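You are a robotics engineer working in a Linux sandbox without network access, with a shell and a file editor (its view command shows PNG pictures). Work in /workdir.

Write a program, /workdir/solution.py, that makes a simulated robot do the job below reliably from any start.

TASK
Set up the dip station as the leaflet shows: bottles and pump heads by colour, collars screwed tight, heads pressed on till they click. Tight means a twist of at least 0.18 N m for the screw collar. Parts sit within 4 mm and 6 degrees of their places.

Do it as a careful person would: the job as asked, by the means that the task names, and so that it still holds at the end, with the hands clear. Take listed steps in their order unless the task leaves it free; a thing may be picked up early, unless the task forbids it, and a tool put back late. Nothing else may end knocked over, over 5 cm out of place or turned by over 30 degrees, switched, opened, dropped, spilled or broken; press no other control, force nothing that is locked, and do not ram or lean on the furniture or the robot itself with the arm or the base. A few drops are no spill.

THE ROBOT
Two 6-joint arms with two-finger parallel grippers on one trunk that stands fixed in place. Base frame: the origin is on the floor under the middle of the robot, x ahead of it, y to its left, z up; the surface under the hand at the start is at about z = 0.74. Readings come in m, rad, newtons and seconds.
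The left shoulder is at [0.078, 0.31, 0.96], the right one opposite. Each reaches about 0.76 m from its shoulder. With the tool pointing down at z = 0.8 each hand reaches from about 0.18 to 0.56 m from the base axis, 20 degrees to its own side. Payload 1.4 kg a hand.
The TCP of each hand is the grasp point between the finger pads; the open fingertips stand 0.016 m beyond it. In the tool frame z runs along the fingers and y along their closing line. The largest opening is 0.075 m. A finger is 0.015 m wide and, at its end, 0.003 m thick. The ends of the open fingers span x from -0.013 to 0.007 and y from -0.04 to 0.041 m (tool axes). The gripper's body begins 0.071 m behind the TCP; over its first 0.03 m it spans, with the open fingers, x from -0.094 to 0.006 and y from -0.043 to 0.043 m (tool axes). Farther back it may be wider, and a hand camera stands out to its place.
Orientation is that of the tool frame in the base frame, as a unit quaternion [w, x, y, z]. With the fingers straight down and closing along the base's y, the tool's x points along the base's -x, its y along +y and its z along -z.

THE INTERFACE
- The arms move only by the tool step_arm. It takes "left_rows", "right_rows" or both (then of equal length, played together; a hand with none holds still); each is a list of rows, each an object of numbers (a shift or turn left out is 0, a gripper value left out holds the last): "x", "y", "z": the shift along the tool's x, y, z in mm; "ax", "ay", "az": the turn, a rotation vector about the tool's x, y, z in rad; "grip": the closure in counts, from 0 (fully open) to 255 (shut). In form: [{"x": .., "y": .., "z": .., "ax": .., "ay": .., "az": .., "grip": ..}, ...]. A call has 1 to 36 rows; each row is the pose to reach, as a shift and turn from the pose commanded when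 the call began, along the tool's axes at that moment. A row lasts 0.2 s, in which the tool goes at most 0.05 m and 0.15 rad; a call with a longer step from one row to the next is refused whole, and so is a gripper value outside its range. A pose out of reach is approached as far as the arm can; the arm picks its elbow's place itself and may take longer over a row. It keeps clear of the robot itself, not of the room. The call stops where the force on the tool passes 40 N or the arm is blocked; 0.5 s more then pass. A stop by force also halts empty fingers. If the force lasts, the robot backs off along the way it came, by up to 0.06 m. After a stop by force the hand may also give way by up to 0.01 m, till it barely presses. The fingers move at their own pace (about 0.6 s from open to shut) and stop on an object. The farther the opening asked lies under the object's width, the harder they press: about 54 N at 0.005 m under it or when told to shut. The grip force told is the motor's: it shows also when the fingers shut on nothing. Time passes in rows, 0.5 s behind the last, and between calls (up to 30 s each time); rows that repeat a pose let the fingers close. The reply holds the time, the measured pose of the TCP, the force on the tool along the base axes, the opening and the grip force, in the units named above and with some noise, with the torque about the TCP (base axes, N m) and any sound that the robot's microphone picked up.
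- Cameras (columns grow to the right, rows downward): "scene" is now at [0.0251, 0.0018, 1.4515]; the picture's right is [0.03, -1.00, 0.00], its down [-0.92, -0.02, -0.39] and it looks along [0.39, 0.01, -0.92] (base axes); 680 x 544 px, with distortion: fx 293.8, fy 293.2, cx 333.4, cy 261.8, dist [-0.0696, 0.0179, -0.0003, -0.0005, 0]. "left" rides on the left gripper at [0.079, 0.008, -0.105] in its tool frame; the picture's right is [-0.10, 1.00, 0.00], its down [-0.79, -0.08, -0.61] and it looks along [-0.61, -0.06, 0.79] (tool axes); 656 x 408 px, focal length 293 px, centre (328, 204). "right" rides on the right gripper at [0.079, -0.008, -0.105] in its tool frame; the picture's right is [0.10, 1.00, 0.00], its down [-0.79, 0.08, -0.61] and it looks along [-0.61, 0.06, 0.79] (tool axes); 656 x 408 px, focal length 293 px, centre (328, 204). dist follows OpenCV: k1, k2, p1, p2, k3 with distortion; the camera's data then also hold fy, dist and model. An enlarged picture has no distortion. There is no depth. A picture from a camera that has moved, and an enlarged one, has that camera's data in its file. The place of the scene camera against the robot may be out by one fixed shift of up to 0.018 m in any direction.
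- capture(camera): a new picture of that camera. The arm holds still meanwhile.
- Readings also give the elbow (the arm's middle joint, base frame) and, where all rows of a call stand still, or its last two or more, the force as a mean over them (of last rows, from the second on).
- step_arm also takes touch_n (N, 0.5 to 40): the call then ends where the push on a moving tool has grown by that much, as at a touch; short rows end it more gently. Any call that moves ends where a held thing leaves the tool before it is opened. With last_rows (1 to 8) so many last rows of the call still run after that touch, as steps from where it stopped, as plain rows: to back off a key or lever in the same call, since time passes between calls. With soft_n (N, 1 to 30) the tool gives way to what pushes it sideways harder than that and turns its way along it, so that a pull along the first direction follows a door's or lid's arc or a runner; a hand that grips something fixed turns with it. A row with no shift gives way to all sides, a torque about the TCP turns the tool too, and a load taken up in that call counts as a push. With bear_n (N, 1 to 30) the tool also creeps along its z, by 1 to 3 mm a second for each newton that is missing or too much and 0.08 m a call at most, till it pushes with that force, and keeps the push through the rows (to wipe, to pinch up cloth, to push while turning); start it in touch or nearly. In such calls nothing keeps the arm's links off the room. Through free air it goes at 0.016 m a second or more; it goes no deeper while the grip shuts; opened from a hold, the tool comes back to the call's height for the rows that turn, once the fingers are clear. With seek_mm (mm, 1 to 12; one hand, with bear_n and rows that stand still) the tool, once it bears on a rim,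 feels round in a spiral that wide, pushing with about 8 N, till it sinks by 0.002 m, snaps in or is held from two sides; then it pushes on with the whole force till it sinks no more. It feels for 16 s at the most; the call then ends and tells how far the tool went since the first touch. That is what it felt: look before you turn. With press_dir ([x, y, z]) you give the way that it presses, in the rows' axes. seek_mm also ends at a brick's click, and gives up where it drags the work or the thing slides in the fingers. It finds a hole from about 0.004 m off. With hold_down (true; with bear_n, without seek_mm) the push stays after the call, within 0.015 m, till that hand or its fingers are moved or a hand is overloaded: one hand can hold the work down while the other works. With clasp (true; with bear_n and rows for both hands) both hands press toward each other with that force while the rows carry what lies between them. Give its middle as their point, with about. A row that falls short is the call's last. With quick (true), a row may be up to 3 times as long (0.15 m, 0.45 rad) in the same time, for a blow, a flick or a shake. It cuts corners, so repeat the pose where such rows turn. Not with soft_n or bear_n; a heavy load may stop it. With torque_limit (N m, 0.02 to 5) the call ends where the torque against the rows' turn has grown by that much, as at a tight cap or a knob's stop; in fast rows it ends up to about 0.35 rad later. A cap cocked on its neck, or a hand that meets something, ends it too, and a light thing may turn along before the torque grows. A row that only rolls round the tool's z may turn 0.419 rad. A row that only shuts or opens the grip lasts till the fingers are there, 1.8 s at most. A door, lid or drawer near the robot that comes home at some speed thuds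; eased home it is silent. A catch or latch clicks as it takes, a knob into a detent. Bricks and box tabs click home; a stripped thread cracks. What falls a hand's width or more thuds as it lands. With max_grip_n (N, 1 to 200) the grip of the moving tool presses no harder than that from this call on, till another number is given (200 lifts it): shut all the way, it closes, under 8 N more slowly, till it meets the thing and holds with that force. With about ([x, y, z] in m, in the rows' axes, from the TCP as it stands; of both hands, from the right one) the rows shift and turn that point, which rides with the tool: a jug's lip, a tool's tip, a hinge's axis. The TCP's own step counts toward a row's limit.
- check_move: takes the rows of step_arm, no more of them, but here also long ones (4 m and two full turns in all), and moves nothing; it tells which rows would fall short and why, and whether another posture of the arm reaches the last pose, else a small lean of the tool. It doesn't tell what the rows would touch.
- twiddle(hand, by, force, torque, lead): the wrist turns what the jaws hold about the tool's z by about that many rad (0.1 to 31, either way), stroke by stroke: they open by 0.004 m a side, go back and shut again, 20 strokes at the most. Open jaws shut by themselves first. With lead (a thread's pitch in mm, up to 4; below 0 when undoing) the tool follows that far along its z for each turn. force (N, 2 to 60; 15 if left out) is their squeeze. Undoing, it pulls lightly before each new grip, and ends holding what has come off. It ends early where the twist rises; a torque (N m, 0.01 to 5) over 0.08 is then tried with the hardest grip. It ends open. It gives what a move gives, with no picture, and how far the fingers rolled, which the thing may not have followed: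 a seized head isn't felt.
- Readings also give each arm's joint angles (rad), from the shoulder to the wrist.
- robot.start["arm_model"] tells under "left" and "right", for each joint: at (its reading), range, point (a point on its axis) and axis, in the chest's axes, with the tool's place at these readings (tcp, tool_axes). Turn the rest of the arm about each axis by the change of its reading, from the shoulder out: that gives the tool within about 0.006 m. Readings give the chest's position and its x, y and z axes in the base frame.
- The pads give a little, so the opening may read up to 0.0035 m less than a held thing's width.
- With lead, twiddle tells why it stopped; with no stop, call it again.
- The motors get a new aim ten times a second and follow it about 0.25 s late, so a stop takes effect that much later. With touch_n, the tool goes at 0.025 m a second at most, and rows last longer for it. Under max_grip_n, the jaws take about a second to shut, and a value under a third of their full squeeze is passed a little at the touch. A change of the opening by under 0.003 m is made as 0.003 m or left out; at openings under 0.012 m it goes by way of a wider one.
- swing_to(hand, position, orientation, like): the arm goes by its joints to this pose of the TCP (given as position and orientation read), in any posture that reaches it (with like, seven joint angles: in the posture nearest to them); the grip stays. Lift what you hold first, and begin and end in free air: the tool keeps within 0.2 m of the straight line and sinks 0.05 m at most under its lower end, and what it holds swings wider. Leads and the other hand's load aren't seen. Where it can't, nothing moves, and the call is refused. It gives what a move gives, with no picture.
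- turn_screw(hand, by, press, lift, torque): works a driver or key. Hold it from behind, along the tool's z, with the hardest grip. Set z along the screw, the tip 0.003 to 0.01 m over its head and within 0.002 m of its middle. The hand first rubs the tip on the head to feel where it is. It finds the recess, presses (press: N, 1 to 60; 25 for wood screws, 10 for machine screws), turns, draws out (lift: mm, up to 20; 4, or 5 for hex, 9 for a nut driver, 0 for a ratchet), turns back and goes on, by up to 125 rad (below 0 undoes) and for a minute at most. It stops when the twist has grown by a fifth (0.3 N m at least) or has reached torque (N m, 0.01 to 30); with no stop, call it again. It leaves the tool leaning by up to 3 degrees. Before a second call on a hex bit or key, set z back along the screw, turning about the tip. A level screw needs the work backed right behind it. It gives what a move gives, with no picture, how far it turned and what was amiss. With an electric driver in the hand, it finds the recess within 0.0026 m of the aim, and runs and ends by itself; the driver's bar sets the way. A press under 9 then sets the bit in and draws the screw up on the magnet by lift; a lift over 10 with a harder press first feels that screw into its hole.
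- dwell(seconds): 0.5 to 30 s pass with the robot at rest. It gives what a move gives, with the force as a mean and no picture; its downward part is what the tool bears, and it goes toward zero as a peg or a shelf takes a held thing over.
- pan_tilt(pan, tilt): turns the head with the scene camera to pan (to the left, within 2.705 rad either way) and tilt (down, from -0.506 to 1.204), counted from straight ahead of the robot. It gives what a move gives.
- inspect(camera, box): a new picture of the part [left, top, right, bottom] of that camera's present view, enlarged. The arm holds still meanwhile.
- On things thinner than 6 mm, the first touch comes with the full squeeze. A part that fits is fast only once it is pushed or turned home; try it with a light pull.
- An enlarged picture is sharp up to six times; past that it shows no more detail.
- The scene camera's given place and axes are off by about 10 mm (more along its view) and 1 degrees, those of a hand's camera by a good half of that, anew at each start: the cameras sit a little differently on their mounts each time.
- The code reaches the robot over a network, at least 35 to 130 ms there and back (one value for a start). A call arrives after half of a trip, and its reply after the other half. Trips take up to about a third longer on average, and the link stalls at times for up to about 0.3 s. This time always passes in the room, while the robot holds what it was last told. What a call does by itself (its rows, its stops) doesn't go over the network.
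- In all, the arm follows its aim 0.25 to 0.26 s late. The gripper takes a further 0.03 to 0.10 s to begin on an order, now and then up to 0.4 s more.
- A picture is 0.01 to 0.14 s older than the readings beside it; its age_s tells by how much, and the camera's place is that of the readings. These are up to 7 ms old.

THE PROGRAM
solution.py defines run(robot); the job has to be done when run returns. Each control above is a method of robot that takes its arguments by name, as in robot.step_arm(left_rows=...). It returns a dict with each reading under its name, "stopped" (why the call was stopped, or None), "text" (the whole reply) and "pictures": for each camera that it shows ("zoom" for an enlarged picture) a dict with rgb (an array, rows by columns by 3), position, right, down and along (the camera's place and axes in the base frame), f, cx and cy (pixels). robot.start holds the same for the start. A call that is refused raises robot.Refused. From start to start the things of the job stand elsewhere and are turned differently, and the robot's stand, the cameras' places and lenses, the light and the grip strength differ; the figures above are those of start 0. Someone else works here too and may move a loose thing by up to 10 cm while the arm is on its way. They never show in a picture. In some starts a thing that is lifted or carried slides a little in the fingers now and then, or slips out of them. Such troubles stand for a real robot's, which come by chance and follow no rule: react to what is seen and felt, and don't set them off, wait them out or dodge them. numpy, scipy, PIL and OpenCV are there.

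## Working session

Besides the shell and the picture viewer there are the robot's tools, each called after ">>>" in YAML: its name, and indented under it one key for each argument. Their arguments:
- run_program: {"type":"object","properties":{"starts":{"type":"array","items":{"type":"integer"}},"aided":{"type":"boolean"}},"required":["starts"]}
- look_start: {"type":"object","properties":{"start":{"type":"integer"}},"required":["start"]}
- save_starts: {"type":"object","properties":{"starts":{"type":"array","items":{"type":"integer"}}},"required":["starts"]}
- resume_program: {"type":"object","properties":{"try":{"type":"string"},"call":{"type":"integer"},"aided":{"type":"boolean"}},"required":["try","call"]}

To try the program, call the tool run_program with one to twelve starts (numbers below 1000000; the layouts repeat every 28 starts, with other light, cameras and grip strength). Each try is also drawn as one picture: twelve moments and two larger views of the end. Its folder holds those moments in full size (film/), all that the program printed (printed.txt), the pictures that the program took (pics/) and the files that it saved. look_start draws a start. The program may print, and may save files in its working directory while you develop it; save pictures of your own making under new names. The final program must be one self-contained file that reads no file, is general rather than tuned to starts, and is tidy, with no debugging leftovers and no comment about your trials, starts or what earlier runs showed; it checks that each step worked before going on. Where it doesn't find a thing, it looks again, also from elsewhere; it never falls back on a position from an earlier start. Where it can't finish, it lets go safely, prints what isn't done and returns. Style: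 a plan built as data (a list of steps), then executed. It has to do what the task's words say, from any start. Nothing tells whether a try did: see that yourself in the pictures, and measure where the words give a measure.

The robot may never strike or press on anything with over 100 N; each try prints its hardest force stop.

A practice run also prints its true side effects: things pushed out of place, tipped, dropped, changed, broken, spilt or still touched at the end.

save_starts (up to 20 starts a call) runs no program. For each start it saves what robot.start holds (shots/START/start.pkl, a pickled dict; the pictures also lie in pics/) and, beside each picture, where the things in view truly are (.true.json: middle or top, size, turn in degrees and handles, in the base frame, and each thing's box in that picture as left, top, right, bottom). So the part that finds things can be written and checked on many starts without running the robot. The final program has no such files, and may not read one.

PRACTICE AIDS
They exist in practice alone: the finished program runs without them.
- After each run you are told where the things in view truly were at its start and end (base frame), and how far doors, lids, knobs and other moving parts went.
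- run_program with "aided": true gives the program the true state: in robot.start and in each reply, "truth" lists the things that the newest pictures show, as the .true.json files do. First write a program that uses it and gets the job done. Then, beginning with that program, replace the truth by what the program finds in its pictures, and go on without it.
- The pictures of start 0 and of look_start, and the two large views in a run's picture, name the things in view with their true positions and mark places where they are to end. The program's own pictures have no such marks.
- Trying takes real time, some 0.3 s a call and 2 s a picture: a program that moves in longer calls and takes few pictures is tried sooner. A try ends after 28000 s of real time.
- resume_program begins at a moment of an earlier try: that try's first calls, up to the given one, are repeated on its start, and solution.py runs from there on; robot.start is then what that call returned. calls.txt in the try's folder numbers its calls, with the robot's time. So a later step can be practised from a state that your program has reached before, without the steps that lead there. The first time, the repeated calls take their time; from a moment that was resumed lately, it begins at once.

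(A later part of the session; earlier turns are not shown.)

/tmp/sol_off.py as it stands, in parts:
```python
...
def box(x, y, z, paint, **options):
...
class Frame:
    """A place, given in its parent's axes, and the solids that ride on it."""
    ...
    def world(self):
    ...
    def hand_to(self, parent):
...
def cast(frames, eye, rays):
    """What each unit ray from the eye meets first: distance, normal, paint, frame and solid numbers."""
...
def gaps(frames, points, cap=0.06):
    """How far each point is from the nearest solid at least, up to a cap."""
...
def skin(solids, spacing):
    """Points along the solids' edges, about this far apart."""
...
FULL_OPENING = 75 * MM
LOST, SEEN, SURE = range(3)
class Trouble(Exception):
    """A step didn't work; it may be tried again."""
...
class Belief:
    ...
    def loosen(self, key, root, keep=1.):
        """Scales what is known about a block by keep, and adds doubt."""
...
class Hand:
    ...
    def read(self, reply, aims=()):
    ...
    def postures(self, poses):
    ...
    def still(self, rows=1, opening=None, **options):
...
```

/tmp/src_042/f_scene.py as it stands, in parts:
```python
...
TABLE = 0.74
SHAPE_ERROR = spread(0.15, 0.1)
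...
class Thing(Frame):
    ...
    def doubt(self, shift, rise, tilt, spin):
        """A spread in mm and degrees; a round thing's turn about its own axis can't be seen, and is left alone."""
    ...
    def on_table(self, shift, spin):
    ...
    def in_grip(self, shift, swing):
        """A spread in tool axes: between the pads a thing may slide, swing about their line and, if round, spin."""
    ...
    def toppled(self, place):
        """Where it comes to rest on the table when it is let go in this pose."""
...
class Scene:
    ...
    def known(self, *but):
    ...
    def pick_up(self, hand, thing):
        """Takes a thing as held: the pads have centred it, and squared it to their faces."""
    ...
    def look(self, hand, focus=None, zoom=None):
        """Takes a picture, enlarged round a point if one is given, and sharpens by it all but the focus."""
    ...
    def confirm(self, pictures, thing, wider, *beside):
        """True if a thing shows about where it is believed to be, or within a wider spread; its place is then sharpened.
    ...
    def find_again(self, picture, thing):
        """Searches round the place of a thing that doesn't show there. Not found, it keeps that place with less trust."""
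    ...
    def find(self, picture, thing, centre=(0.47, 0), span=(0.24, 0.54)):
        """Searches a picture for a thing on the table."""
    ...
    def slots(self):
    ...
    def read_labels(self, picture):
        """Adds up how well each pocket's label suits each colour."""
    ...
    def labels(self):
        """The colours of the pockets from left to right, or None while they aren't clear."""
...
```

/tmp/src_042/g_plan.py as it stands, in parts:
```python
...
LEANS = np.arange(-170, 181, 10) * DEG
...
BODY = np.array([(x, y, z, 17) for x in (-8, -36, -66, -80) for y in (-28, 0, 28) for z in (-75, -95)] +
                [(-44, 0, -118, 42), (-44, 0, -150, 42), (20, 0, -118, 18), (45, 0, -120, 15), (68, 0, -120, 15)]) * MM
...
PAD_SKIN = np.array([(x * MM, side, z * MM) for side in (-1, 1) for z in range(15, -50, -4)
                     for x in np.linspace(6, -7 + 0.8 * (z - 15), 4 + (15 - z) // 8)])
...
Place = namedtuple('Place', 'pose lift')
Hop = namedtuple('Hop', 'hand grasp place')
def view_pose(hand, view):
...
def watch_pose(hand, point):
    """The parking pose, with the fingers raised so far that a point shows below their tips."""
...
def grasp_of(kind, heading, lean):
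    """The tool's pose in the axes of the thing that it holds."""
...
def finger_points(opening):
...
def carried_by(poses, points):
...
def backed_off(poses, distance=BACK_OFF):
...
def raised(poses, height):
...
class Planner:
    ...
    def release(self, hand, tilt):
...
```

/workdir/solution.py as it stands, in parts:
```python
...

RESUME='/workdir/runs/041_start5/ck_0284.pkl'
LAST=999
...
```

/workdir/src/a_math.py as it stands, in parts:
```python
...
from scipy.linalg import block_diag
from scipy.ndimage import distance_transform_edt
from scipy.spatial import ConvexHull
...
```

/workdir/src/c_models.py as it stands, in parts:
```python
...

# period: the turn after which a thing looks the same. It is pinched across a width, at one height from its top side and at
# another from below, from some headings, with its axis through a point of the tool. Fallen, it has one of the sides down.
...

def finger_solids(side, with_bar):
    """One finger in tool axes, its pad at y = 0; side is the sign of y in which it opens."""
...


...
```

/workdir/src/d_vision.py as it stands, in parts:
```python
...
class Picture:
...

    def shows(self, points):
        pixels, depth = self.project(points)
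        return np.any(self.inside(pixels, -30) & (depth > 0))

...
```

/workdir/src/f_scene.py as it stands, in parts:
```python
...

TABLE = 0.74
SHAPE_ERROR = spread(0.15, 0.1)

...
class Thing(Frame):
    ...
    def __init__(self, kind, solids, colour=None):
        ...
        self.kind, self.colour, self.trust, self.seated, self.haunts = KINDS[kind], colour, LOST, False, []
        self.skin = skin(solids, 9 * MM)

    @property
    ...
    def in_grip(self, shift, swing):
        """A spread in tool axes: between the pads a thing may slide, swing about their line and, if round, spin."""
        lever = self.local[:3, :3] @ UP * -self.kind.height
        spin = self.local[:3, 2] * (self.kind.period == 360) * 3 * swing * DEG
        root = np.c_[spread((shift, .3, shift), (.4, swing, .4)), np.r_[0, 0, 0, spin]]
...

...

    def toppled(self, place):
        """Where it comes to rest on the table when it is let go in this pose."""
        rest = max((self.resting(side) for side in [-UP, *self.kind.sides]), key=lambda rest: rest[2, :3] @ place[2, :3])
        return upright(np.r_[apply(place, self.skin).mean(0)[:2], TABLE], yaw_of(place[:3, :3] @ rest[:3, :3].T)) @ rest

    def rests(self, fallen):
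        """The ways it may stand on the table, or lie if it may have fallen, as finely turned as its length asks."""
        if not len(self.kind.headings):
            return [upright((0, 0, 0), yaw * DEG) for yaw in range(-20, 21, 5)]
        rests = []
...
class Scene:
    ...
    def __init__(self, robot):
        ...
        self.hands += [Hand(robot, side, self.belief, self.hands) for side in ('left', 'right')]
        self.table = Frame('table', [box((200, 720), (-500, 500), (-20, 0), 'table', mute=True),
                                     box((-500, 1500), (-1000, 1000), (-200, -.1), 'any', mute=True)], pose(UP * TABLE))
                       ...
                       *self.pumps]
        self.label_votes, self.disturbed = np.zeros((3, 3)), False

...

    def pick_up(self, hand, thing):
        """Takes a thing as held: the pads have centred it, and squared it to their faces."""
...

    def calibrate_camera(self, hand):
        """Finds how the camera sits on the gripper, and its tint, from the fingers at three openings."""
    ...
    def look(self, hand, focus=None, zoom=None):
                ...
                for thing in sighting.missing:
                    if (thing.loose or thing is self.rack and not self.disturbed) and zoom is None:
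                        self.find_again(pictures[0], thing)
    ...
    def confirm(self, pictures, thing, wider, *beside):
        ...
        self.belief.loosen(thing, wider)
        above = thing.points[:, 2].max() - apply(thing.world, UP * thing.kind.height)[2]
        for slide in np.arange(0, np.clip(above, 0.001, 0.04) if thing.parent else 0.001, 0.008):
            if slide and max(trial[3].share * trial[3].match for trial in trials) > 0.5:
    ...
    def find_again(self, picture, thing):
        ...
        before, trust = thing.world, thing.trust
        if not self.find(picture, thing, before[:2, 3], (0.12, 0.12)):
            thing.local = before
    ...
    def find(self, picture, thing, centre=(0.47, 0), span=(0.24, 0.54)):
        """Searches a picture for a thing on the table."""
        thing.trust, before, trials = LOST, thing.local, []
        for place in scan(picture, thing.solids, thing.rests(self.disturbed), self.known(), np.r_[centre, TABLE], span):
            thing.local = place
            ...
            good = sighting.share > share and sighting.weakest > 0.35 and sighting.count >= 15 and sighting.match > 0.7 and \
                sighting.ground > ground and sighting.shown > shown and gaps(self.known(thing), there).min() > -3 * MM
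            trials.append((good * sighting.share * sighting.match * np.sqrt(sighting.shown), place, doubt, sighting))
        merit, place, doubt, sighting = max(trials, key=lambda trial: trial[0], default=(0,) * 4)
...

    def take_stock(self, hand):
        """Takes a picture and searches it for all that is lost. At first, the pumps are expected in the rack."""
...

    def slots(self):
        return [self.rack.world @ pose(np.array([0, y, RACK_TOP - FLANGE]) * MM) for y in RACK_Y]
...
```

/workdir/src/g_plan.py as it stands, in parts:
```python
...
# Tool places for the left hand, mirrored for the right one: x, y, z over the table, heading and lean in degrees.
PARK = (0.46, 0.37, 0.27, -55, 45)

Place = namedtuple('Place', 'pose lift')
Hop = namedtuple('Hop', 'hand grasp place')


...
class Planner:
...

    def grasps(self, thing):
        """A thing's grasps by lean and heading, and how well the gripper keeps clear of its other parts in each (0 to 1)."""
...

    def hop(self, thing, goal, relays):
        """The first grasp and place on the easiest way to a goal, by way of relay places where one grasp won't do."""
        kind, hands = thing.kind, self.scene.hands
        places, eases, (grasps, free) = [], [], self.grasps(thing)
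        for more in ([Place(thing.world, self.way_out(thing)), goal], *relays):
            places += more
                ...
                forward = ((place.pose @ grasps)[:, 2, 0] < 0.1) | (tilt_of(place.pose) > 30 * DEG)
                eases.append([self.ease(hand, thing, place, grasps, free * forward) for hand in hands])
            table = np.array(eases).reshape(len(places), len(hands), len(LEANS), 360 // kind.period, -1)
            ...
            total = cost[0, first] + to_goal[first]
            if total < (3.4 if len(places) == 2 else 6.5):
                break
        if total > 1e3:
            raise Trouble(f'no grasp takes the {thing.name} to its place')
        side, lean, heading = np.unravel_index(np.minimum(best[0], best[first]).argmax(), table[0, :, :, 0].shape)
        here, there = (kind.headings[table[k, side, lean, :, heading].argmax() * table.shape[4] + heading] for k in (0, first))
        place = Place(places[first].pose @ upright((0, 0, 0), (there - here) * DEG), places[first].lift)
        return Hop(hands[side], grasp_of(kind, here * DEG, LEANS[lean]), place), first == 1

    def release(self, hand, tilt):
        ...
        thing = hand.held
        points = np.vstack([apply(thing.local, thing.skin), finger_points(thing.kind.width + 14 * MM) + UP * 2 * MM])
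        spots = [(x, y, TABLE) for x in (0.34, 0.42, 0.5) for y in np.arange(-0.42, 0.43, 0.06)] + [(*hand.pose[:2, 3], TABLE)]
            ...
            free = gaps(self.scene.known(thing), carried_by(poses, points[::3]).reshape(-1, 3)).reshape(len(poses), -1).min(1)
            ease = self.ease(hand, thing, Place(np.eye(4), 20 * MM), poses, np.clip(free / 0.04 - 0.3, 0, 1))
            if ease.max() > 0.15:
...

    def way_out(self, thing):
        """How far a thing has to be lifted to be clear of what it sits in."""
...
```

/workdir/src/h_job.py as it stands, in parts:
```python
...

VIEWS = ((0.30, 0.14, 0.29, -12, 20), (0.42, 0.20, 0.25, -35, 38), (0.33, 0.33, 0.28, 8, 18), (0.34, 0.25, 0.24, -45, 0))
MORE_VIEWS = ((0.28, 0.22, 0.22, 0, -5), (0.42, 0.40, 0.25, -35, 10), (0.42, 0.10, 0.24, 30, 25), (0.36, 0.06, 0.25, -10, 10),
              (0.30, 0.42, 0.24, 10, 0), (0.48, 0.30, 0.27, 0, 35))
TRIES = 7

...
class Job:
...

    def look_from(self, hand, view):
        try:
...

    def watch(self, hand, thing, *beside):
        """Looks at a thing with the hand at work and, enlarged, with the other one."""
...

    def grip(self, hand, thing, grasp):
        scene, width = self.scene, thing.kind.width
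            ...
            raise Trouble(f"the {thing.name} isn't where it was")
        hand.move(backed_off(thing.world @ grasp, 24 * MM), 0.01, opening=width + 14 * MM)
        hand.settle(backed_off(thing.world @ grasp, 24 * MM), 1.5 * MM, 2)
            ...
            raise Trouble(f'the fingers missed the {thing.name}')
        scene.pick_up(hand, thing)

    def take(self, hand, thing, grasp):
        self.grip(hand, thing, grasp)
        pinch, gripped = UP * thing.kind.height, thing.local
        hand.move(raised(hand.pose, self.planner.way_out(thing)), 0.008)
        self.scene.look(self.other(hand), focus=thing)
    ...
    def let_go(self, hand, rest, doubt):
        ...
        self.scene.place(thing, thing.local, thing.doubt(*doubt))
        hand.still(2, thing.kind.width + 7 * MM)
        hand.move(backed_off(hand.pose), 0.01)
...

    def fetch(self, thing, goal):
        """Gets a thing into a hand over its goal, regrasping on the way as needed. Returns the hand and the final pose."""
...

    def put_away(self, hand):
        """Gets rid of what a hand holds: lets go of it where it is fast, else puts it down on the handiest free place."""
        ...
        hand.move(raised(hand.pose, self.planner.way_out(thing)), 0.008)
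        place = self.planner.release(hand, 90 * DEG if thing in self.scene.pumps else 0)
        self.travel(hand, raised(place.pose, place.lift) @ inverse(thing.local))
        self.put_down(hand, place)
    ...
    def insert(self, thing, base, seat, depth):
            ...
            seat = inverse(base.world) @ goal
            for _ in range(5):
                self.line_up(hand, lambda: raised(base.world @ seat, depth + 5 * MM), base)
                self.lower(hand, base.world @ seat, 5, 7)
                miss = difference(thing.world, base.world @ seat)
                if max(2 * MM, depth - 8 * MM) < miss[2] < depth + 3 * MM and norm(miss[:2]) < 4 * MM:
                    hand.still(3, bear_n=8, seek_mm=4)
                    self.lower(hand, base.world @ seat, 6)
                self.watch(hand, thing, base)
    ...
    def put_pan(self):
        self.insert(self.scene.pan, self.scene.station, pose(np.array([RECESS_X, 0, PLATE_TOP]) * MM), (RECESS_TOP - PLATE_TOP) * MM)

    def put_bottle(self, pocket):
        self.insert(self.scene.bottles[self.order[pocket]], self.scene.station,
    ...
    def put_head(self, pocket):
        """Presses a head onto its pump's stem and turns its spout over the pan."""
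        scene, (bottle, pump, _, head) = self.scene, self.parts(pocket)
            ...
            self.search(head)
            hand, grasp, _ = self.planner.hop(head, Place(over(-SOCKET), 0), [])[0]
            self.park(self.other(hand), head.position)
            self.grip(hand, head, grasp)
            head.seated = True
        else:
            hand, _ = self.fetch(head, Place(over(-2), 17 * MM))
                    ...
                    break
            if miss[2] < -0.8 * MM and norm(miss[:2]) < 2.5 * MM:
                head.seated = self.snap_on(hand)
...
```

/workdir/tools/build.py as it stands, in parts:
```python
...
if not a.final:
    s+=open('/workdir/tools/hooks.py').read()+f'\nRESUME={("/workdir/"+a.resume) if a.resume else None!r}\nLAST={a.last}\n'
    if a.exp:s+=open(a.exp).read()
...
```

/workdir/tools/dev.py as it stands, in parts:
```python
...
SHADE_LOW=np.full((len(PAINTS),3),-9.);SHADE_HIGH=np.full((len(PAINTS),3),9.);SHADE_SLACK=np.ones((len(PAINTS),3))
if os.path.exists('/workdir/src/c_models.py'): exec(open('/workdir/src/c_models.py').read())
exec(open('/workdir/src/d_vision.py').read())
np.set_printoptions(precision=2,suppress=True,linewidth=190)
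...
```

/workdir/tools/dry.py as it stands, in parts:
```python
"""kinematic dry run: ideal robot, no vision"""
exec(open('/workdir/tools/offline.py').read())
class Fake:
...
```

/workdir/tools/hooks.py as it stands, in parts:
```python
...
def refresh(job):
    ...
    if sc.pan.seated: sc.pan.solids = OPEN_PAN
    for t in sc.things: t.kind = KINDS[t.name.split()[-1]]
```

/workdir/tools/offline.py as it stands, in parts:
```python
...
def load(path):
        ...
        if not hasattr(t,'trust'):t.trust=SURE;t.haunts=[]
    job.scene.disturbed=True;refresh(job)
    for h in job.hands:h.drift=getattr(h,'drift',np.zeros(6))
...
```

View /tmp/m.jpg

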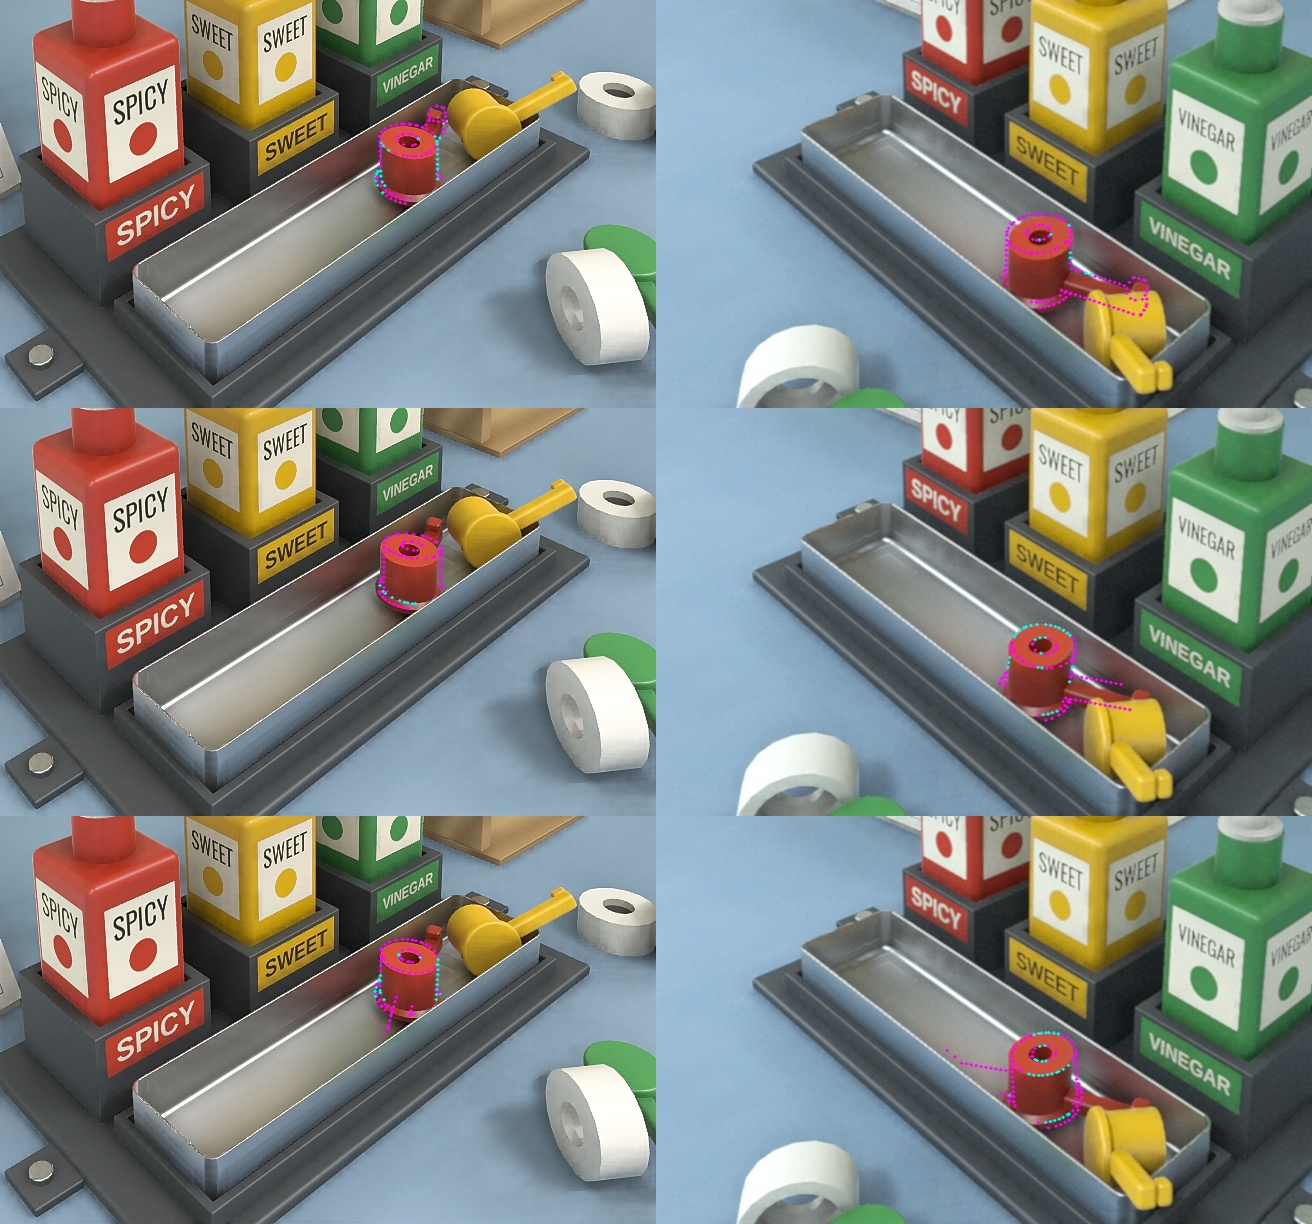

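```bash
cd /workdir && python - <<'E'
exec(open('/workdir/tools/ed.py').read())
# ---- models
sub('src/a_math.py','import distance_transform_edt','import distance_transform_edt, gaussian_filter')
cut('src/c_models.py','# period: the turn','def finger_solids','''# A pinch closes on a middle across a width, from some headings or else along the thing's axis; the tips reach past the middle.
Pinch = namedtuple('Pinch', 'middle width headings reaches', defaults=(np.arange(0, 360, 15), (7, 3)))
SQUARE = (0, 90, 180, 270)
PINCHES = {'pan': [Pinch((0, y, 21), 50, (90, 270)) for y in (-40, 0, 40)],
           'bottle': [*(Pinch((0, 0, z), 48, SQUARE, (15, 0)) for z in (25, 55, 85)), Pinch((0, 0, 112), 26.6)],
           'pump': [Pinch((0, 0, 125.5), 13.8), Pinch((0, 0, 92), 15.8), Pinch((0, 0, 144), 8.9)],
           'collar': [*(Pinch((0, 0, z), 37.6) for z in (5.5, 12.5)), Pinch((0, 0, 9), 18, None, (5, -6))],
           'head': [*(Pinch((0, 0, z), 28) for z in (5, 9, 15)), Pinch((0, 0, 12), 24, None, (5, -3)),
                    Pinch((-16.4, 0, 18), 62.8, (90, 270), (3,)), Pinch((-27, 0, 17.4), 7, (0, 180))]}

# period: the turn after which a thing looks the same. To be fitted, it is pinched across a width, at one height from its top
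# side and at another from below, from some headings, with its axis through a point of the tool. Fallen, a side is down.
Kind = namedtuple('Kind', 'period width height low headings point sides')
TIP, ALL_ROUND = np.array([-3, 0, 9]) * MM, np.arange(0, 360, 15)
KINDS = {'station': Kind(360, 0, 0, 0, (), TIP, ()), 'rack': Kind(180, 0, 0, 0, (), TIP, ()),
         'pan': Kind(180, 50 * MM, 21 * MM, 21 * MM, (90, 270), TIP, ()),
         'bottle': Kind(90, 48 * MM, 78 * MM, 60 * MM, SQUARE, np.array([-4, 0, 1]) * MM, [(1, 0, 0)]),
         'pump': Kind(15, 13.8 * MM, 125.5 * MM, 125.5 * MM, ALL_ROUND, TIP, [(1, 0, -.09)]),
         'collar': Kind(15, 37.6 * MM, 12.5 * MM, 5.5 * MM, ALL_ROUND, TIP, [(1, 0, 0), (0, 0, 1)]),
         'head': Kind(360, 28 * MM, 15 * MM, 9 * MM, ALL_ROUND, TIP, [(-.22, .97, -.095), (-.22, -.97, -.095), (0, 0, 1)])}


''')
# ---- scene
f='src/f_scene.py'
sub(f,"        self.skin = skin(solids, 9 * MM)\n","        self.skin, self.pinches = skin(solids, 9 * MM), PINCHES.get(kind)\n")
sub(f,"        lever = self.local[:3, :3] @ UP * -self.kind.height\n","        lever = self.local[:3, 3] - self.kind.point\n")
cut(f,"    def toppled(","    def rests(",'''    def toppled(self, place):
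        """Where it comes to rest on the table when it is let go in this pose."""
        spins = [upright((0, 0, 0), yaw * DEG) for yaw in range(0, 360, self.kind.period)]
        rests = [rest @ spin for rest in map(self.resting, [-UP, *self.kind.sides]) for spin in spins]
        rest = max(rests, key=lambda rest: round(rest[2, :3] @ place[2, :3], 6))
        rest = upright((0, 0, TABLE), yaw_of(place[:3, :3] @ rest[:3, :3].T)) @ rest
        return shifted(rest, (apply(place, self.skin) - apply(rest, self.skin)).mean(0) * [1, 1, 0])

''')
sub(f,"box((200, 720), (-500, 500)","box((200, 1000 * FAR), (-500, 500)")
sub(f,"TABLE = 0.74\n","TABLE, FAR = 0.74, 0.7\n")
sub(f,"self.label_votes, self.disturbed = np.zeros((3, 3)), False","self.label_votes, self.surveyed = np.zeros((3, 3)), False")
cut(f,"    def pick_up(","    def calibrate_camera",'''    def pick_up(self, hand, thing, grasp):
        """Takes a thing as held in a grasp: the pads have centred it, and squared it to their faces."""
        thing.hand_to(hand.frame)
        hand.held, thing.seated = thing, False
        middle = thing.local @ grasp @ pose(thing.kind.point)
        middle = nudged(middle, np.r_[0, -middle[1, 3], 0, np.cross(middle[:3, 1], [0, 1, 0])])
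        thing.local = middle @ inverse(grasp @ pose(thing.kind.point))
        self.belief.loosen(thing, thing.in_grip(2, 1), keep=0)
        self.belief.loosen(hand.frame, 2 * hand.SLACK)

''')
sub(f,"thing is self.rack and not self.disturbed)","thing is self.rack and not self.surveyed)")
sub(f,'''        above = thing.points[:, 2].max() - apply(thing.world, UP * thing.kind.height)[2]
        for slide in np.arange(0, np.clip(above, 0.001, 0.04) if thing.parent else 0.001, 0.008):''','''        above = thing.points[:, 2].max() - apply(thing.parent.world, thing.kind.point)[2] if thing.parent else 0
        for slide in np.arange(0, np.clip(above, 0.001, 0.04), 0.008):''')
sub(f,"        if not self.find(picture, thing, before[:2, 3], (0.12, 0.12)):","        if tilt_of(before) > 5 * DEG or not self.find(picture, thing, before[:2, 3], (0.12, 0.12)):")
sub(f,'"""Searches a picture for a thing on the table."""','"""Searches a picture for a thing that stands on the table. Far out, the leaflet could pass for a colourless one."""')
sub(f,"thing.rests(self.disturbed), self.known()","thing.rests(), self.known()")
sub(f,"def rests(self, fallen):","def rests(self, fallen=False):")
sub(f,"sighting.shown > shown and gaps(self.known(thing), there).min() > -3 * MM\n","sighting.shown > shown and gaps(self.known(thing), there).min() > -3 * MM and \\\n                (thing.colour is not None or there[:, 0].max() < FAR)\n")
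cut(f,"    def take_stock(","    def slots(",'''    def trace(self, hand, zoom=None):
        picture, = self.look(hand, zoom=zoom)
        return Trace(picture, [self.table] + self.known())

    def spots(self, traces, thing):
        """Where, on the table or on other things, the traces agree best on a lost thing's paint."""
        cell, spots = 6 * MM, []
        grid = np.moveaxis(np.mgrid[0.2:FAR + 0.03:cell, -0.55:0.55:cell, TABLE + cell / 2:TABLE + 0.19:cell], 0, -1)
        gap = gaps([self.table] + self.known(), grid.reshape(-1, 3), 0.03).reshape(grid.shape[:3])
        votes = sum(trace.evidence(grid, thing.solids[0].paint) for trace in traces)
        votes = gaussian_filter(np.maximum(votes, -1) * (gap > 0) * (gap < 0.03), 1)
        votes[(grid[..., 0] > FAR - 0.02) & (thing.colour is None)] = 0
        while votes.max() > 0.4 and len(spots) < 4:
            spots.append(grid.reshape(-1, 3)[votes.argmax()])
            votes[norm(grid - spots[-1]) < 0.05] = 0
        return spots

    def in_pan(self, thing):
        """The poses in which a thing may lie in the pan."""
        places = [shifted(rest, np.array([0, y, 4]) * MM) for rest in thing.rests(True) for y in range(-90, 91, 20)]
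        return [self.pan.world @ place for place in places if np.all(np.abs(apply(place, thing.skin))[:, :2] < (26 * MM, 115 * MM))]

    def identify(self, traces, thing, places):
        """Fits a thing to close pictures from each of these poses on, and takes the best if it is good."""
        pictures, frames, before, trials = [trace.picture for trace in traces], [self.table] + self.known(), thing.local, []
        points, normals, paints = surface(thing.solids)
        for place in places:
            thing.local = place
            root = block_diag(*[spread(.5, .08)] * len(pictures), thing.doubt(4, 3, 7, 7) + SHAPE_ERROR)
            fit = Fit(pictures, frames + [thing], [thing], [picture.frame for picture in pictures] + [thing], root)
            (share, count), there = fit.support(), apply(thing.world, points)
            if share > 0.5 and count > 50 and fit.weakest() > 0.3 and gaps(frames, there).min() < 5 * MM and \\
                    max(paint_match(picture, frames, thing)[0] for picture in pictures) > 0.7:
                colour = np.mean([trace.evidence(there, paints, normals @ thing.world[:3, :3].T) for trace in traces])
                trials.append((count * (1.4 - 0.4 / share) * (2 + colour), thing.local))
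                say('    trial %.2f %d w%.2f c%.2f tilt %.0f' % (share, count, fit.weakest(), colour, tilt_of(thing.world) / DEG)) if DEV.get('verbose') else 0
                DEV.setdefault('trials', {})[trials[-1][0]] = share, count, colour
            fit.undo()
        thing.local = before
        if trials:
            place = max(trials, key=lambda trial: trial[0])[1]
            lies = norm(apply(thing.toppled(place), points) - apply(place, points)).max() < 4.5 * MM
            thing.local, thing.trust = thing.toppled(place) if lies else place, SURE
            self.place(thing, thing.local, thing.on_table(2, 2) if lies else thing.doubt(2, 1.5, 2, 2))
            say('IDENTIFIED', thing.name, len(trials), 'of', len(places), '%.2f %d c%.2f' % DEV['trials'][max(t[0] for t in trials)], lies, 'tilt %.0f' % (tilt_of(thing.world) / DEG), rel(thing)[:3], truth_of(thing))
            for k, p in enumerate(pictures): p.frame.parent = Frame('ab'[k]); snap(p)
        return bool(trials)

    def recognise(self, traces, thing, spots):
        """Looks for a thing in close pictures: where it was or may have dropped in, at spots of its paint, and in the pan."""
        shows = lambda point: all(trace.picture.shows(point[None], 20) for trace in traces)
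        places = [place for place in (thing.world, *thing.haunts) if shows(apply(place, UP * thing.kind.height))]
        for spot in [spot for spot in spots if shows(spot)][:2]:
            places += guess_poses(traces, thing.solids, thing.rests(True), [self.table] + self.known(), spot)
        return self.identify(traces, thing, places) or self.pan.seated and not thing.colour and \\
            self.identify(traces, thing, [place for place in self.in_pan(thing) if shows(place[:3, 3])])

    def take_stock(self, hand):
        """Takes a picture and searches it for all that hasn't been found yet. The pumps are expected in the rack."""
        picture, = self.look(hand)
        for thing in self.things:
            if not thing.trust and (thing is self.station or self.station.trust) and thing not in self.pumps:
                self.find(picture, thing)
        self.read_labels(picture)
        for pump, slot in zip(self.pumps, self.slots() if self.rack.trust else ()):
            if not pump.trust:
                self.place(pump, slot, spread((2, 2, .5), (.5, .5, 0)))

''')
sub('src/d_vision.py','''    def shows(self, points):
        pixels, depth = self.project(points)
        return np.any(self.inside(pixels, -30) & (depth > 0))''','''    def shows(self, points, margin=-30):
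        pixels, depth = self.project(points)
        return np.any(self.inside(pixels, margin) & (depth > 0))''')
# ---- planner
f='src/g_plan.py'
sub(f,"Hop = namedtuple('Hop', 'hand grasp place')","Grasp = namedtuple('Grasp', 'hand pose width')")
sub(f,"PARK = (0.46, 0.37, 0.27, -55, 45)\n","""PARK = (0.46, 0.37, 0.27, -55, 45)
VIEWS = ((0.30, 0.14, 0.29, -12, 20), (0.42, 0.20, 0.25, -35, 38), (0.33, 0.33, 0.28, 8, 18), (0.34, 0.25, 0.24, -45, 0))
MORE_VIEWS = ((0.28, 0.22, 0.22, 0, -5), (0.42, 0.40, 0.25, -35, 10), (0.42, 0.10, 0.24, 30, 25), (0.36, 0.06, 0.25, -10, 10),
              (0.30, 0.42, 0.24, 10, 0), (0.48, 0.30, 0.27, 0, 35))
""")
cut('src/h_job.py',"VIEWS = ((0.30","TRIES = 7","")
cut(f,"    def grasps(","    def hop(",'''    def fitting(self, thing, grasps, width):
        """How well the gripper keeps clear of a thing's other parts in each grasp, from 0 to 1."""
        model = [Frame('', thing.solids)]
        pads = gaps(model, carried_by(grasps, PAD_SKIN * [1, width / 2 + 6 * MM, 1]).reshape(-1, 3), 0.01)
        body = gaps(model, carried_by(grasps, BODY[:, :3]).reshape(-1, 3)).reshape(len(grasps), -1) - BODY[:, 3]
        return np.clip(np.minimum(pads.reshape(len(grasps), -1).min(1) / (2.6 * MM), body.min(1) / (4 * MM)), 0, 1)

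    def ease(self, hand, thing, place, grasps, width, ease, slant=0.3):
        """How easy each of these grasps is for the thing at a place, at most as given; 0 where it can't be had."""
        poses = place.pose @ grasps
        ease = ease * (np.abs(poses[:, 2, 1]) < slant) * (poses[:, 2, 2] < -0.1)
        for stage, extra in ((poses, 10), (raised(poses, place.lift), 0), (backed_off(poses), 14), (backed_off(poses, 20 * MM), 14)):
            live = ease > 0
            if live.any():
                room, fingers, body = self.clearance(hand, stage[live], width + extra * MM, thing, parked=True)
                ease[live] = np.min([ease[live], (room - 0.04) / 0.3, (body - 2 * MM) / (12 * MM), fingers / (1.2 * MM)], 0)
        angles = hand.postures(poses)
        return np.maximum(ease, 0) * (1 - 0.15 * np.abs(angles[:, 4]) - 0.05 * np.abs(angles[:, 5]) - 0.05 * np.abs(angles[:, 3] - 0.5))

''')
sub(f,'''relay places where one grasp won't do."""
        kind, hands = thing.kind, self.scene.hands
        places, eases, (grasps, free) = [], [], self.grasps(thing)
''','''relay places where one grasp won't do,
        and whether that place is the goal. None if there is no way."""
        kind, hands = thing.kind, self.scene.hands
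        grasps = np.array([grasp_of(kind, heading * DEG, lean) for lean in LEANS for heading in kind.headings])
        places, eases, free = [], [], self.fitting(thing, grasps, kind.width)
''')
sub(f,"self.ease(hand, thing, place, grasps, free * forward)","self.ease(hand, thing, place, grasps, kind.width, free * forward)")
sub(f,'''            if total < (3.4 if len(places) == 2 else 6.5):
                break
        if total > 1e3:
            raise Trouble(f'no grasp takes the {thing.name} to its place')
''','''            if total < (3.4 if len(places) == 2 else 6.5) or not best[0].any():
                break
        if total > 1e3:
            return None
''')
sub(f,"        return Hop(hands[side], grasp_of(kind, here * DEG, LEANS[lean]), place), first == 1\n",'''        return Grasp(hands[side], grasp_of(kind, here * DEG, LEANS[lean]), kind.width), place, first == 1

    def rescue(self, thing, tilt):
        """Of all grasps that can take a thing from where it lies, one in which it can be put down nearest to a tilt; or None."""
        place, leans = Place(thing.world, self.way_out(thing)), np.array([tool_axes(0, lean * DEG)[2] for lean in range(-34, 49, 2)])
        choices = [(-np.inf, None)]
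        for middle, width, headings, reaches in thing.pinches:
            ways = [tool_axes(heading * DEG, lean) for heading in ((0, 180) if headings is None else headings) for lean in LEANS]
            ways = [pose(np.array(middle) * MM, turn([(headings is None) * np.pi / 2, 0, 0]) @ axes) for axes in ways]
            for reach in reaches:
                grasps = np.array(ways) @ pose(np.array([3, 0, reach - 16]) * MM)
                miss = np.abs(np.arccos(np.clip(grasps[:, 2, :3] @ leans.T, -1, 1)) - tilt).min(1) / DEG
                slant = np.abs((thing.world @ grasps)[:, 2, 1])
                free = self.fitting(thing, grasps, width * MM) * (0.6 if reach == reaches[0] else 0.45) * (1 - slant / 2)
                for hand in self.scene.hands:
                    ease = self.ease(hand, thing, place, grasps, width * MM, free, 0.6)
                    merit = np.where(ease > 0.02, ease - miss / 200 - np.digitize(miss, (22, 120)) - 2 * (ease < 0.1), -np.inf)
                    choices.append((merit.max(), Grasp(hand, grasps[merit.argmax()], width * MM)))
        return max(choices, key=lambda choice: choice[0])[1]
''')
sub(f,"finger_points(thing.kind.width + 14 * MM) + UP * 2 * MM","finger_points(hand.opening + 14 * MM) + UP * 2 * MM")
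sub(f,"Place(np.eye(4), 20 * MM), poses, np.clip(","Place(np.eye(4), 20 * MM), poses, hand.opening, np.clip(")
sub(f,"    def way_out(",'''    def vantages(self, spot):
        """Two hands and their poses, well apart, from which a spot shows best."""
        points, rated = spot + np.array([(x, y, z) for x in (-20, 20) for y in (-20, 20) for z in (0, 15)]) * MM, []
        for hand in self.scene.hands:
            size, focal, _ = hand.lens
            for tool in [view_pose(hand, view) for view in VIEWS + MORE_VIEWS] + [watch_pose(hand, spot)]:
                camera = tool @ hand.camera.local
                local, sight = apply(inverse(camera), points), points - camera[:3, 3]
                gripper = [Frame('', finger.solids, tool @ pose([0, side * FULL_OPENING / 2, 0]))
                           for finger, side in zip(hand.fingers, (1, -1))]
                shows = np.all(np.abs(local[:, :2]) * focal < local[:, 2:] * (size / 2 - 15), 1) & \\
                    (cast(self.scene.known() + gripper, camera[:3, 3], unit(sight))[0] > norm(sight) - 5 * MM)
                rated.append((shows.mean() ** 2 * (0.5 - unit(sight[0])[2]) / (0.4 + norm(sight[0])), unit(sight[0]), hand, tool))
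        first = max(rated, key=lambda view: view[0])
        second = max(rated, key=lambda view: view[0] * min(norm(view[1] - first[1]), 0.6) ** 2)
        return first[2:], second[2:]

    def way_out(''')
# ---- job
f='src/h_job.py'
cut(f,"    def look_from(","    def watch(",'''    def go_to_look(self, hand, goal):
        try:
            self.park(self.other(hand))
            self.travel(hand, goal, FULL_OPENING)
        except Trouble as trouble:
            print(trouble)
            say('TROUBLE on the way to look', trouble)

    def survey(self):
        """Looks over the table till every part has shown in two pictures and the pockets' labels are clear."""
        scene = self.scene
        clear = lambda: scene.labels() and all(thing.trust == SURE for thing in scene.things)
        for views in (VIEWS, MORE_VIEWS):
            for hand in self.hands:
                for view in views:
                    if views is VIEWS or not clear():
                        self.go_to_look(hand, view_pose(hand, view))
                        scene.take_stock(hand)
        if not scene.labels() or not scene.rack.trust:
            raise Trouble("the pockets' labels or the rack don't show")
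        self.order, scene.surveyed = scene.labels(), True
        scene.station.solids = station_solids(self.order)

    def track_down(self, thing):
        """Finds a thing however it lies, by close looks from two sides: where it was, where its paint shows, and all over."""
        scene, traces, tried, thing.trust = self.scene, [], [], LOST
        spot = np.r_[np.clip(thing.points.mean(0)[:2], (0.3, -0.45), (FAR, 0.45)), TABLE + 0.025]
        everywhere = sorted((np.array([x, y, spot[2]]) for x in (0.3, 0.5, 0.66) for y in (-0.4, -0.14, 0.14, 0.4)),
                            key=lambda place: norm(place - spot))
        while spot is not None and len(tried) < 16:
            say('TRACK', thing.name, spot / MM)
            close, tried = [], tried + [spot]
            for hand, goal in self.planner.vantages(spot):
                self.go_to_look(hand, goal)
                traces.append(scene.trace(hand))
                close.append(scene.trace(hand, spot))
            spots = scene.spots(traces + close, thing)
            if scene.recognise(close, thing, spots):
                return
            spot = next((spot for spot in spots + everywhere if norm(spot - tried).min() > 0.03), None)

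    def search(self, thing):
        """Makes sure of a thing's place, and looks for whatever else is lost, as it may be in the way."""
        scene = self.scene
        for other in [thing, *scene.things, thing]:
            if other.trust < (SURE if other is thing else SEEN) and other.vain_searches < (4 if other is thing else 1):
                self.track_down(other)
                other.vain_searches += not other.trust
        if not thing.trust:
            raise Trouble(f"the {thing.name} can't be found")

''')
sub('src/f_scene.py',"        self.skin, self.pinches = skin(solids, 9 * MM), PINCHES.get(kind)\n","        self.skin, self.pinches, self.vain_searches = skin(solids, 9 * MM), PINCHES.get(kind), 0\n")
cut(f,"    def grip(","        hand.move(backed_off(thing.world @ grasp, 24 * MM), 0.01",'''    def grip(self, thing, hand, grasp, width):
        scene = self.scene
        self.travel(hand, backed_off(thing.world @ grasp), FULL_OPENING)
        pictures, planned = scene.look(hand, focus=thing), thing.world
        if paint_match(pictures[0], scene.known(), thing)[2] > 0.25 and not scene.confirm(pictures, thing, thing.on_table(6, 6)):
            scene.find_again(pictures[0], thing)
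        if thing.trust < SURE or norm(thing.position - planned[:3, 3]) > 15 * MM:
            raise Trouble(f"the {thing.name} isn't where it was")
''')
sub(f,'''        scene.pick_up(hand, thing)

    def take(self, hand, thing, grasp):
        self.grip(hand, thing, grasp)
        pinch, gripped = UP * thing.kind.height, thing.local
''','''        scene.pick_up(hand, thing, grasp)

    def take(self, thing, hand, grasp, width):
        self.grip(thing, hand, grasp, width)
        pinch, gripped = apply(grasp, thing.kind.point), thing.local
''')
sub(f,"hand.still(2, thing.kind.width + 7 * MM)","hand.still(2, hand.opening + 8.5 * MM)")
cut(f,"    def fetch(","    def put_away(",'''    def free(self, thing):
        """Takes a thing that lies badly, or else a loose one beside it, to an open place, turning it toward upright."""
        scene = self.scene
        beside = [other for other in scene.known(thing) if other.loose and gaps([other], thing.points).min() < 0.05]
        for other in [thing] + sorted(beside, key=lambda other: gaps([other], thing.points).min()):
            grasp = self.planner.rescue(other, self.rest_tilt(other))
            if grasp:
                say('RESCUE', other.name, grasp.hand.side, 'w %.0f' % (grasp.width / MM), 'tool z', np.round((other.world @ grasp.pose)[:3, 2], 2).tolist(), 'slant %.2f' % (other.world @ grasp.pose)[2, 1], apply(grasp.pose, TIP) / MM)
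                self.park(self.other(grasp.hand), other.position)
                other.haunts = [other.world]
                self.take(other, *grasp)
                return self.put_away(grasp.hand)
        thing.trust = SEEN
        raise Trouble(f'no grasp takes the {thing.name}')

    def rest_tilt(self, thing):
        """How a thing is best put on the table: pumps can't stand."""
        return 90 * DEG * (thing in self.scene.pumps)

    def fetch(self, thing, goal):
        """Gets a thing into a hand over its goal, regrasping on the way as needed. Returns the hand and the final pose."""
        for _ in range(8):
            self.search(thing)
            ready = tilt_of(thing.world) < 10 * DEG or thing.loose and thing.kind.height > 50 * MM
            hop = ready and self.planner.hop(thing, goal, self.relays(thing))
            if not hop:
                self.free(thing)
                continue
            grasp, place, last = hop
            hand, thing.haunts = grasp.hand, [p for p in (thing.world, place.pose) if apply(p, thing.skin)[:, 2].min() > TABLE + 3 * MM]
            say('HOP', thing.name, hand.side, 'lean %.0f' % (tilt_of(grasp.pose @ np.diag([1, -1, -1, 1])) / DEG), last, place.pose[:3, 3] / MM, 'tilt %.0f>%.0f' % (tilt_of(thing.world) / DEG, tilt_of(place.pose) / DEG))
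            self.park(self.other(hand), raised(place.pose, place.lift)[:3, 3])
            self.take(thing, *grasp)
            self.travel(hand, raised(place.pose, place.lift) @ inverse(thing.local))
            self.scene.belief.loosen(thing, thing.in_grip(1, 1))
            if last:
                return hand, place.pose
            self.put_down(hand, place)
        raise Trouble(f"the {thing.name} can't be brought to its place")

''')
sub(f,"        place = self.planner.release(hand, 90 * DEG if thing in self.scene.pumps else 0)\n","        place = self.planner.release(hand, self.rest_tilt(thing))\n        say('RELEASE', thing.name, place.pose[:3, 3] / MM, 'tilt %.0f lean %.0f' % (tilt_of(place.pose) / DEG, 180 - tilt_of(place.pose @ inverse(thing.local)) / DEG))\n        self.park(self.other(hand), place.pose[:3, 3])\n")
sub(f,"""(RECESS_TOP - PLATE_TOP) * MM)
""","""(RECESS_TOP - PLATE_TOP) * MM)
        self.scene.pan.solids = OPEN_PAN
""")
sub(f,'''            hand, grasp, _ = self.planner.hop(head, Place(over(-SOCKET), 0), [])[0]
            self.park(self.other(hand), head.position)
            self.grip(hand, head, grasp)
            head.seated = True
''','''            hop = self.planner.hop(head, Place(over(-SOCKET), 0), [])
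            if not hop:
                raise Trouble(f'no grasp turns the {head.name}')
            hand = hop[0].hand
            self.park(self.other(hand), head.position)
            self.grip(head, *hop[0])
            head.seated = True
''')
sub(f,'''        for _ in range(5):
            if head.seated:
                break
            self.line_up(hand, lambda: over(4), pump, bottle)
            for force in (3, 4, 6):
                self.lower(hand, over(-SOCKET), force, step=0.002)
''','''        short = -1.3 * MM * unit(hand.pose[:3, 2] * [1, 1, 0])
        for _ in range(8):
            if head.seated:
                break
            self.line_up(hand, lambda: shifted(over(4), short), pump, bottle)
            for force in (3, 4, 6):
                self.lower(hand, shifted(over(-SOCKET), short), force, step=0.002)
''')
sub(f,"if miss[2] < -0.8 * MM and norm(miss[:2]) < 2.5 * MM:","if miss[2] < -0.8 * MM and norm(miss[:2]) < 3 * MM:")
sub(f,'''"""Presses a head onto its pump's stem and turns its spout over the pan."""''','''"""Presses a head onto its pump's stem and turns its spout over the pan. It is aimed a little short, since the soft
        wrist lets it slide outward at the touch."""''')
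sub('tools/hooks.py',"    for t in sc.things: t.kind = KINDS[t.name.split()[-1]]\n","    for t in sc.things: k = t.name.split()[-1]; t.kind = KINDS[k]; t.pinches = PINCHES.get(k); t.vain_searches = 0\n    sc.surveyed = job.order is not None; sc.table.solids[0] = box((200, 1000 * FAR), (-500, 500), (-20, 0), 'table', mute=True)\n")
sub('tools/offline.py',"job.scene.disturbed=True;","")
E
cat > /tmp/c.py <<'E'
exec(open('/workdir/tools/offline.py').read())
job=load('runs/041_start5/ck_0284.pkl');sc=job.scene
for t in sc.collars+list(sc.heads.values()):t.trust=LOST
import inspect
src=inspect.getsource(Planner.vantages).replace('return first[2:], second[2:]','return first,second');import textwrap;exec(textwrap.dedent(src))
for x in (.68,.6,.54,.46,.38,.3,.24):
    row=[]
    for y in np.arange(.48,-.49,-.08):
        a,b=vantages(job.planner,np.array([x,y,.765]));row.append('%s%2.0f%s%2.0f/%2.0f'%(a[2].side[0],a[0]*10,b[2].side[0],b[0]*10,np.arccos(a[1]@b[1])/DEG))
    print(x,' '.join(row))
E
python /tmp/c.py
```

```text
0.68 l14r 8/47 l14r 8/34 l15l12/31 l14l13/33 l13l13/34 l 8l 3/32 l 3r 1/44 r 6r 3/46 r13r 3/30 r 8r 7/32 r12r11/32 r12r10/33 r14r13/20
0.6 l17l10/47 l15r 9/37 l15l13/55 l14l14/61 l15l15/33 l 6l 4/53 l 9l 3/28 r 4l 3/21 r16r15/39 r 8r 8/62 r17r12/53 r13r 6/44 r16r10/45
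0.54 l18l11/50 l18l13/39 l17l14/37 l16l15/65 l17l14/37 l12l 9/52 r10l10/117 r17r15/37 r16r14/66 r16r15/67 r18r13/56 r18r12/38 r18r10/47
0.46 l17l12/47 l19l13/61 l19l15/40 l18l17/43 l18l17/34 l18r13/41 r18l15/35 r18r16/33 r17r17/35 r18r16/43 r19r14/39 r20r13/43 r16r11/44
0.38 l19l15/27 l19l14/56 l19r11/81 l20r14/58 l18r16/49 r18l17/41 r20l16/39 r20l14/34 r19l15/61 r20l13/55 r20r19/28 r19r13/53 r18r14/25
0.3 l20l16/29 l20l18/32 l20l19/33 l21l17/30 l20l14/35 l18r16/62 r17l16/72 r19l14/68 r20r15/39 r20r17/44 r20r19/32 r20r17/30 r20r15/26
0.24 r 7l 5/59 r 8l 5/71 r 9l 5/49 l21r10/60 l20r11/71 l18r13/78 r17l16/73 r19l12/75 r21l11/66 r21l 9/55 r20l 8/45 l 8r 5/65 l 7r 5/54
```

```bash
cd /workdir && ls && wc -l src/*.py tools/*.py && ls runs | tail -20 && df -h . | tail -1
```

```text
pics
runs
shots
solution.py
src
start0
tools
view
    83 src/a_math.py
   129 src/b_solid.py
    94 src/c_models.py
   392 src/d_vision.py
   304 src/e_arm.py
   309 src/f_scene.py
   247 src/g_plan.py
   497 src/h_job.py
    31 tools/base.py
     8 tools/build.py
    70 tools/dev.py
    27 tools/dry.py
     5 tools/ed.py
    13 tools/exp_collar1.py
   134 tools/hooks.py
    34 tools/kin.py
    15 tools/mont.py
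    24 tools/offline.py
    38 tools/shape.py
    60 tools/shapes.py
    26 tools/world.py
  2540 total
033_start4
034_start4
035_start4
036_start4
037_start0
037_start2
037_start3
037_start5
037_start6
037_start7
038_start2
039_start2
040_start2
041_start0
041_start2
041_start3
041_start5
041_start8
041_start9
042_start5
/dev/vda        252G  5.3G   76G   7% /
```

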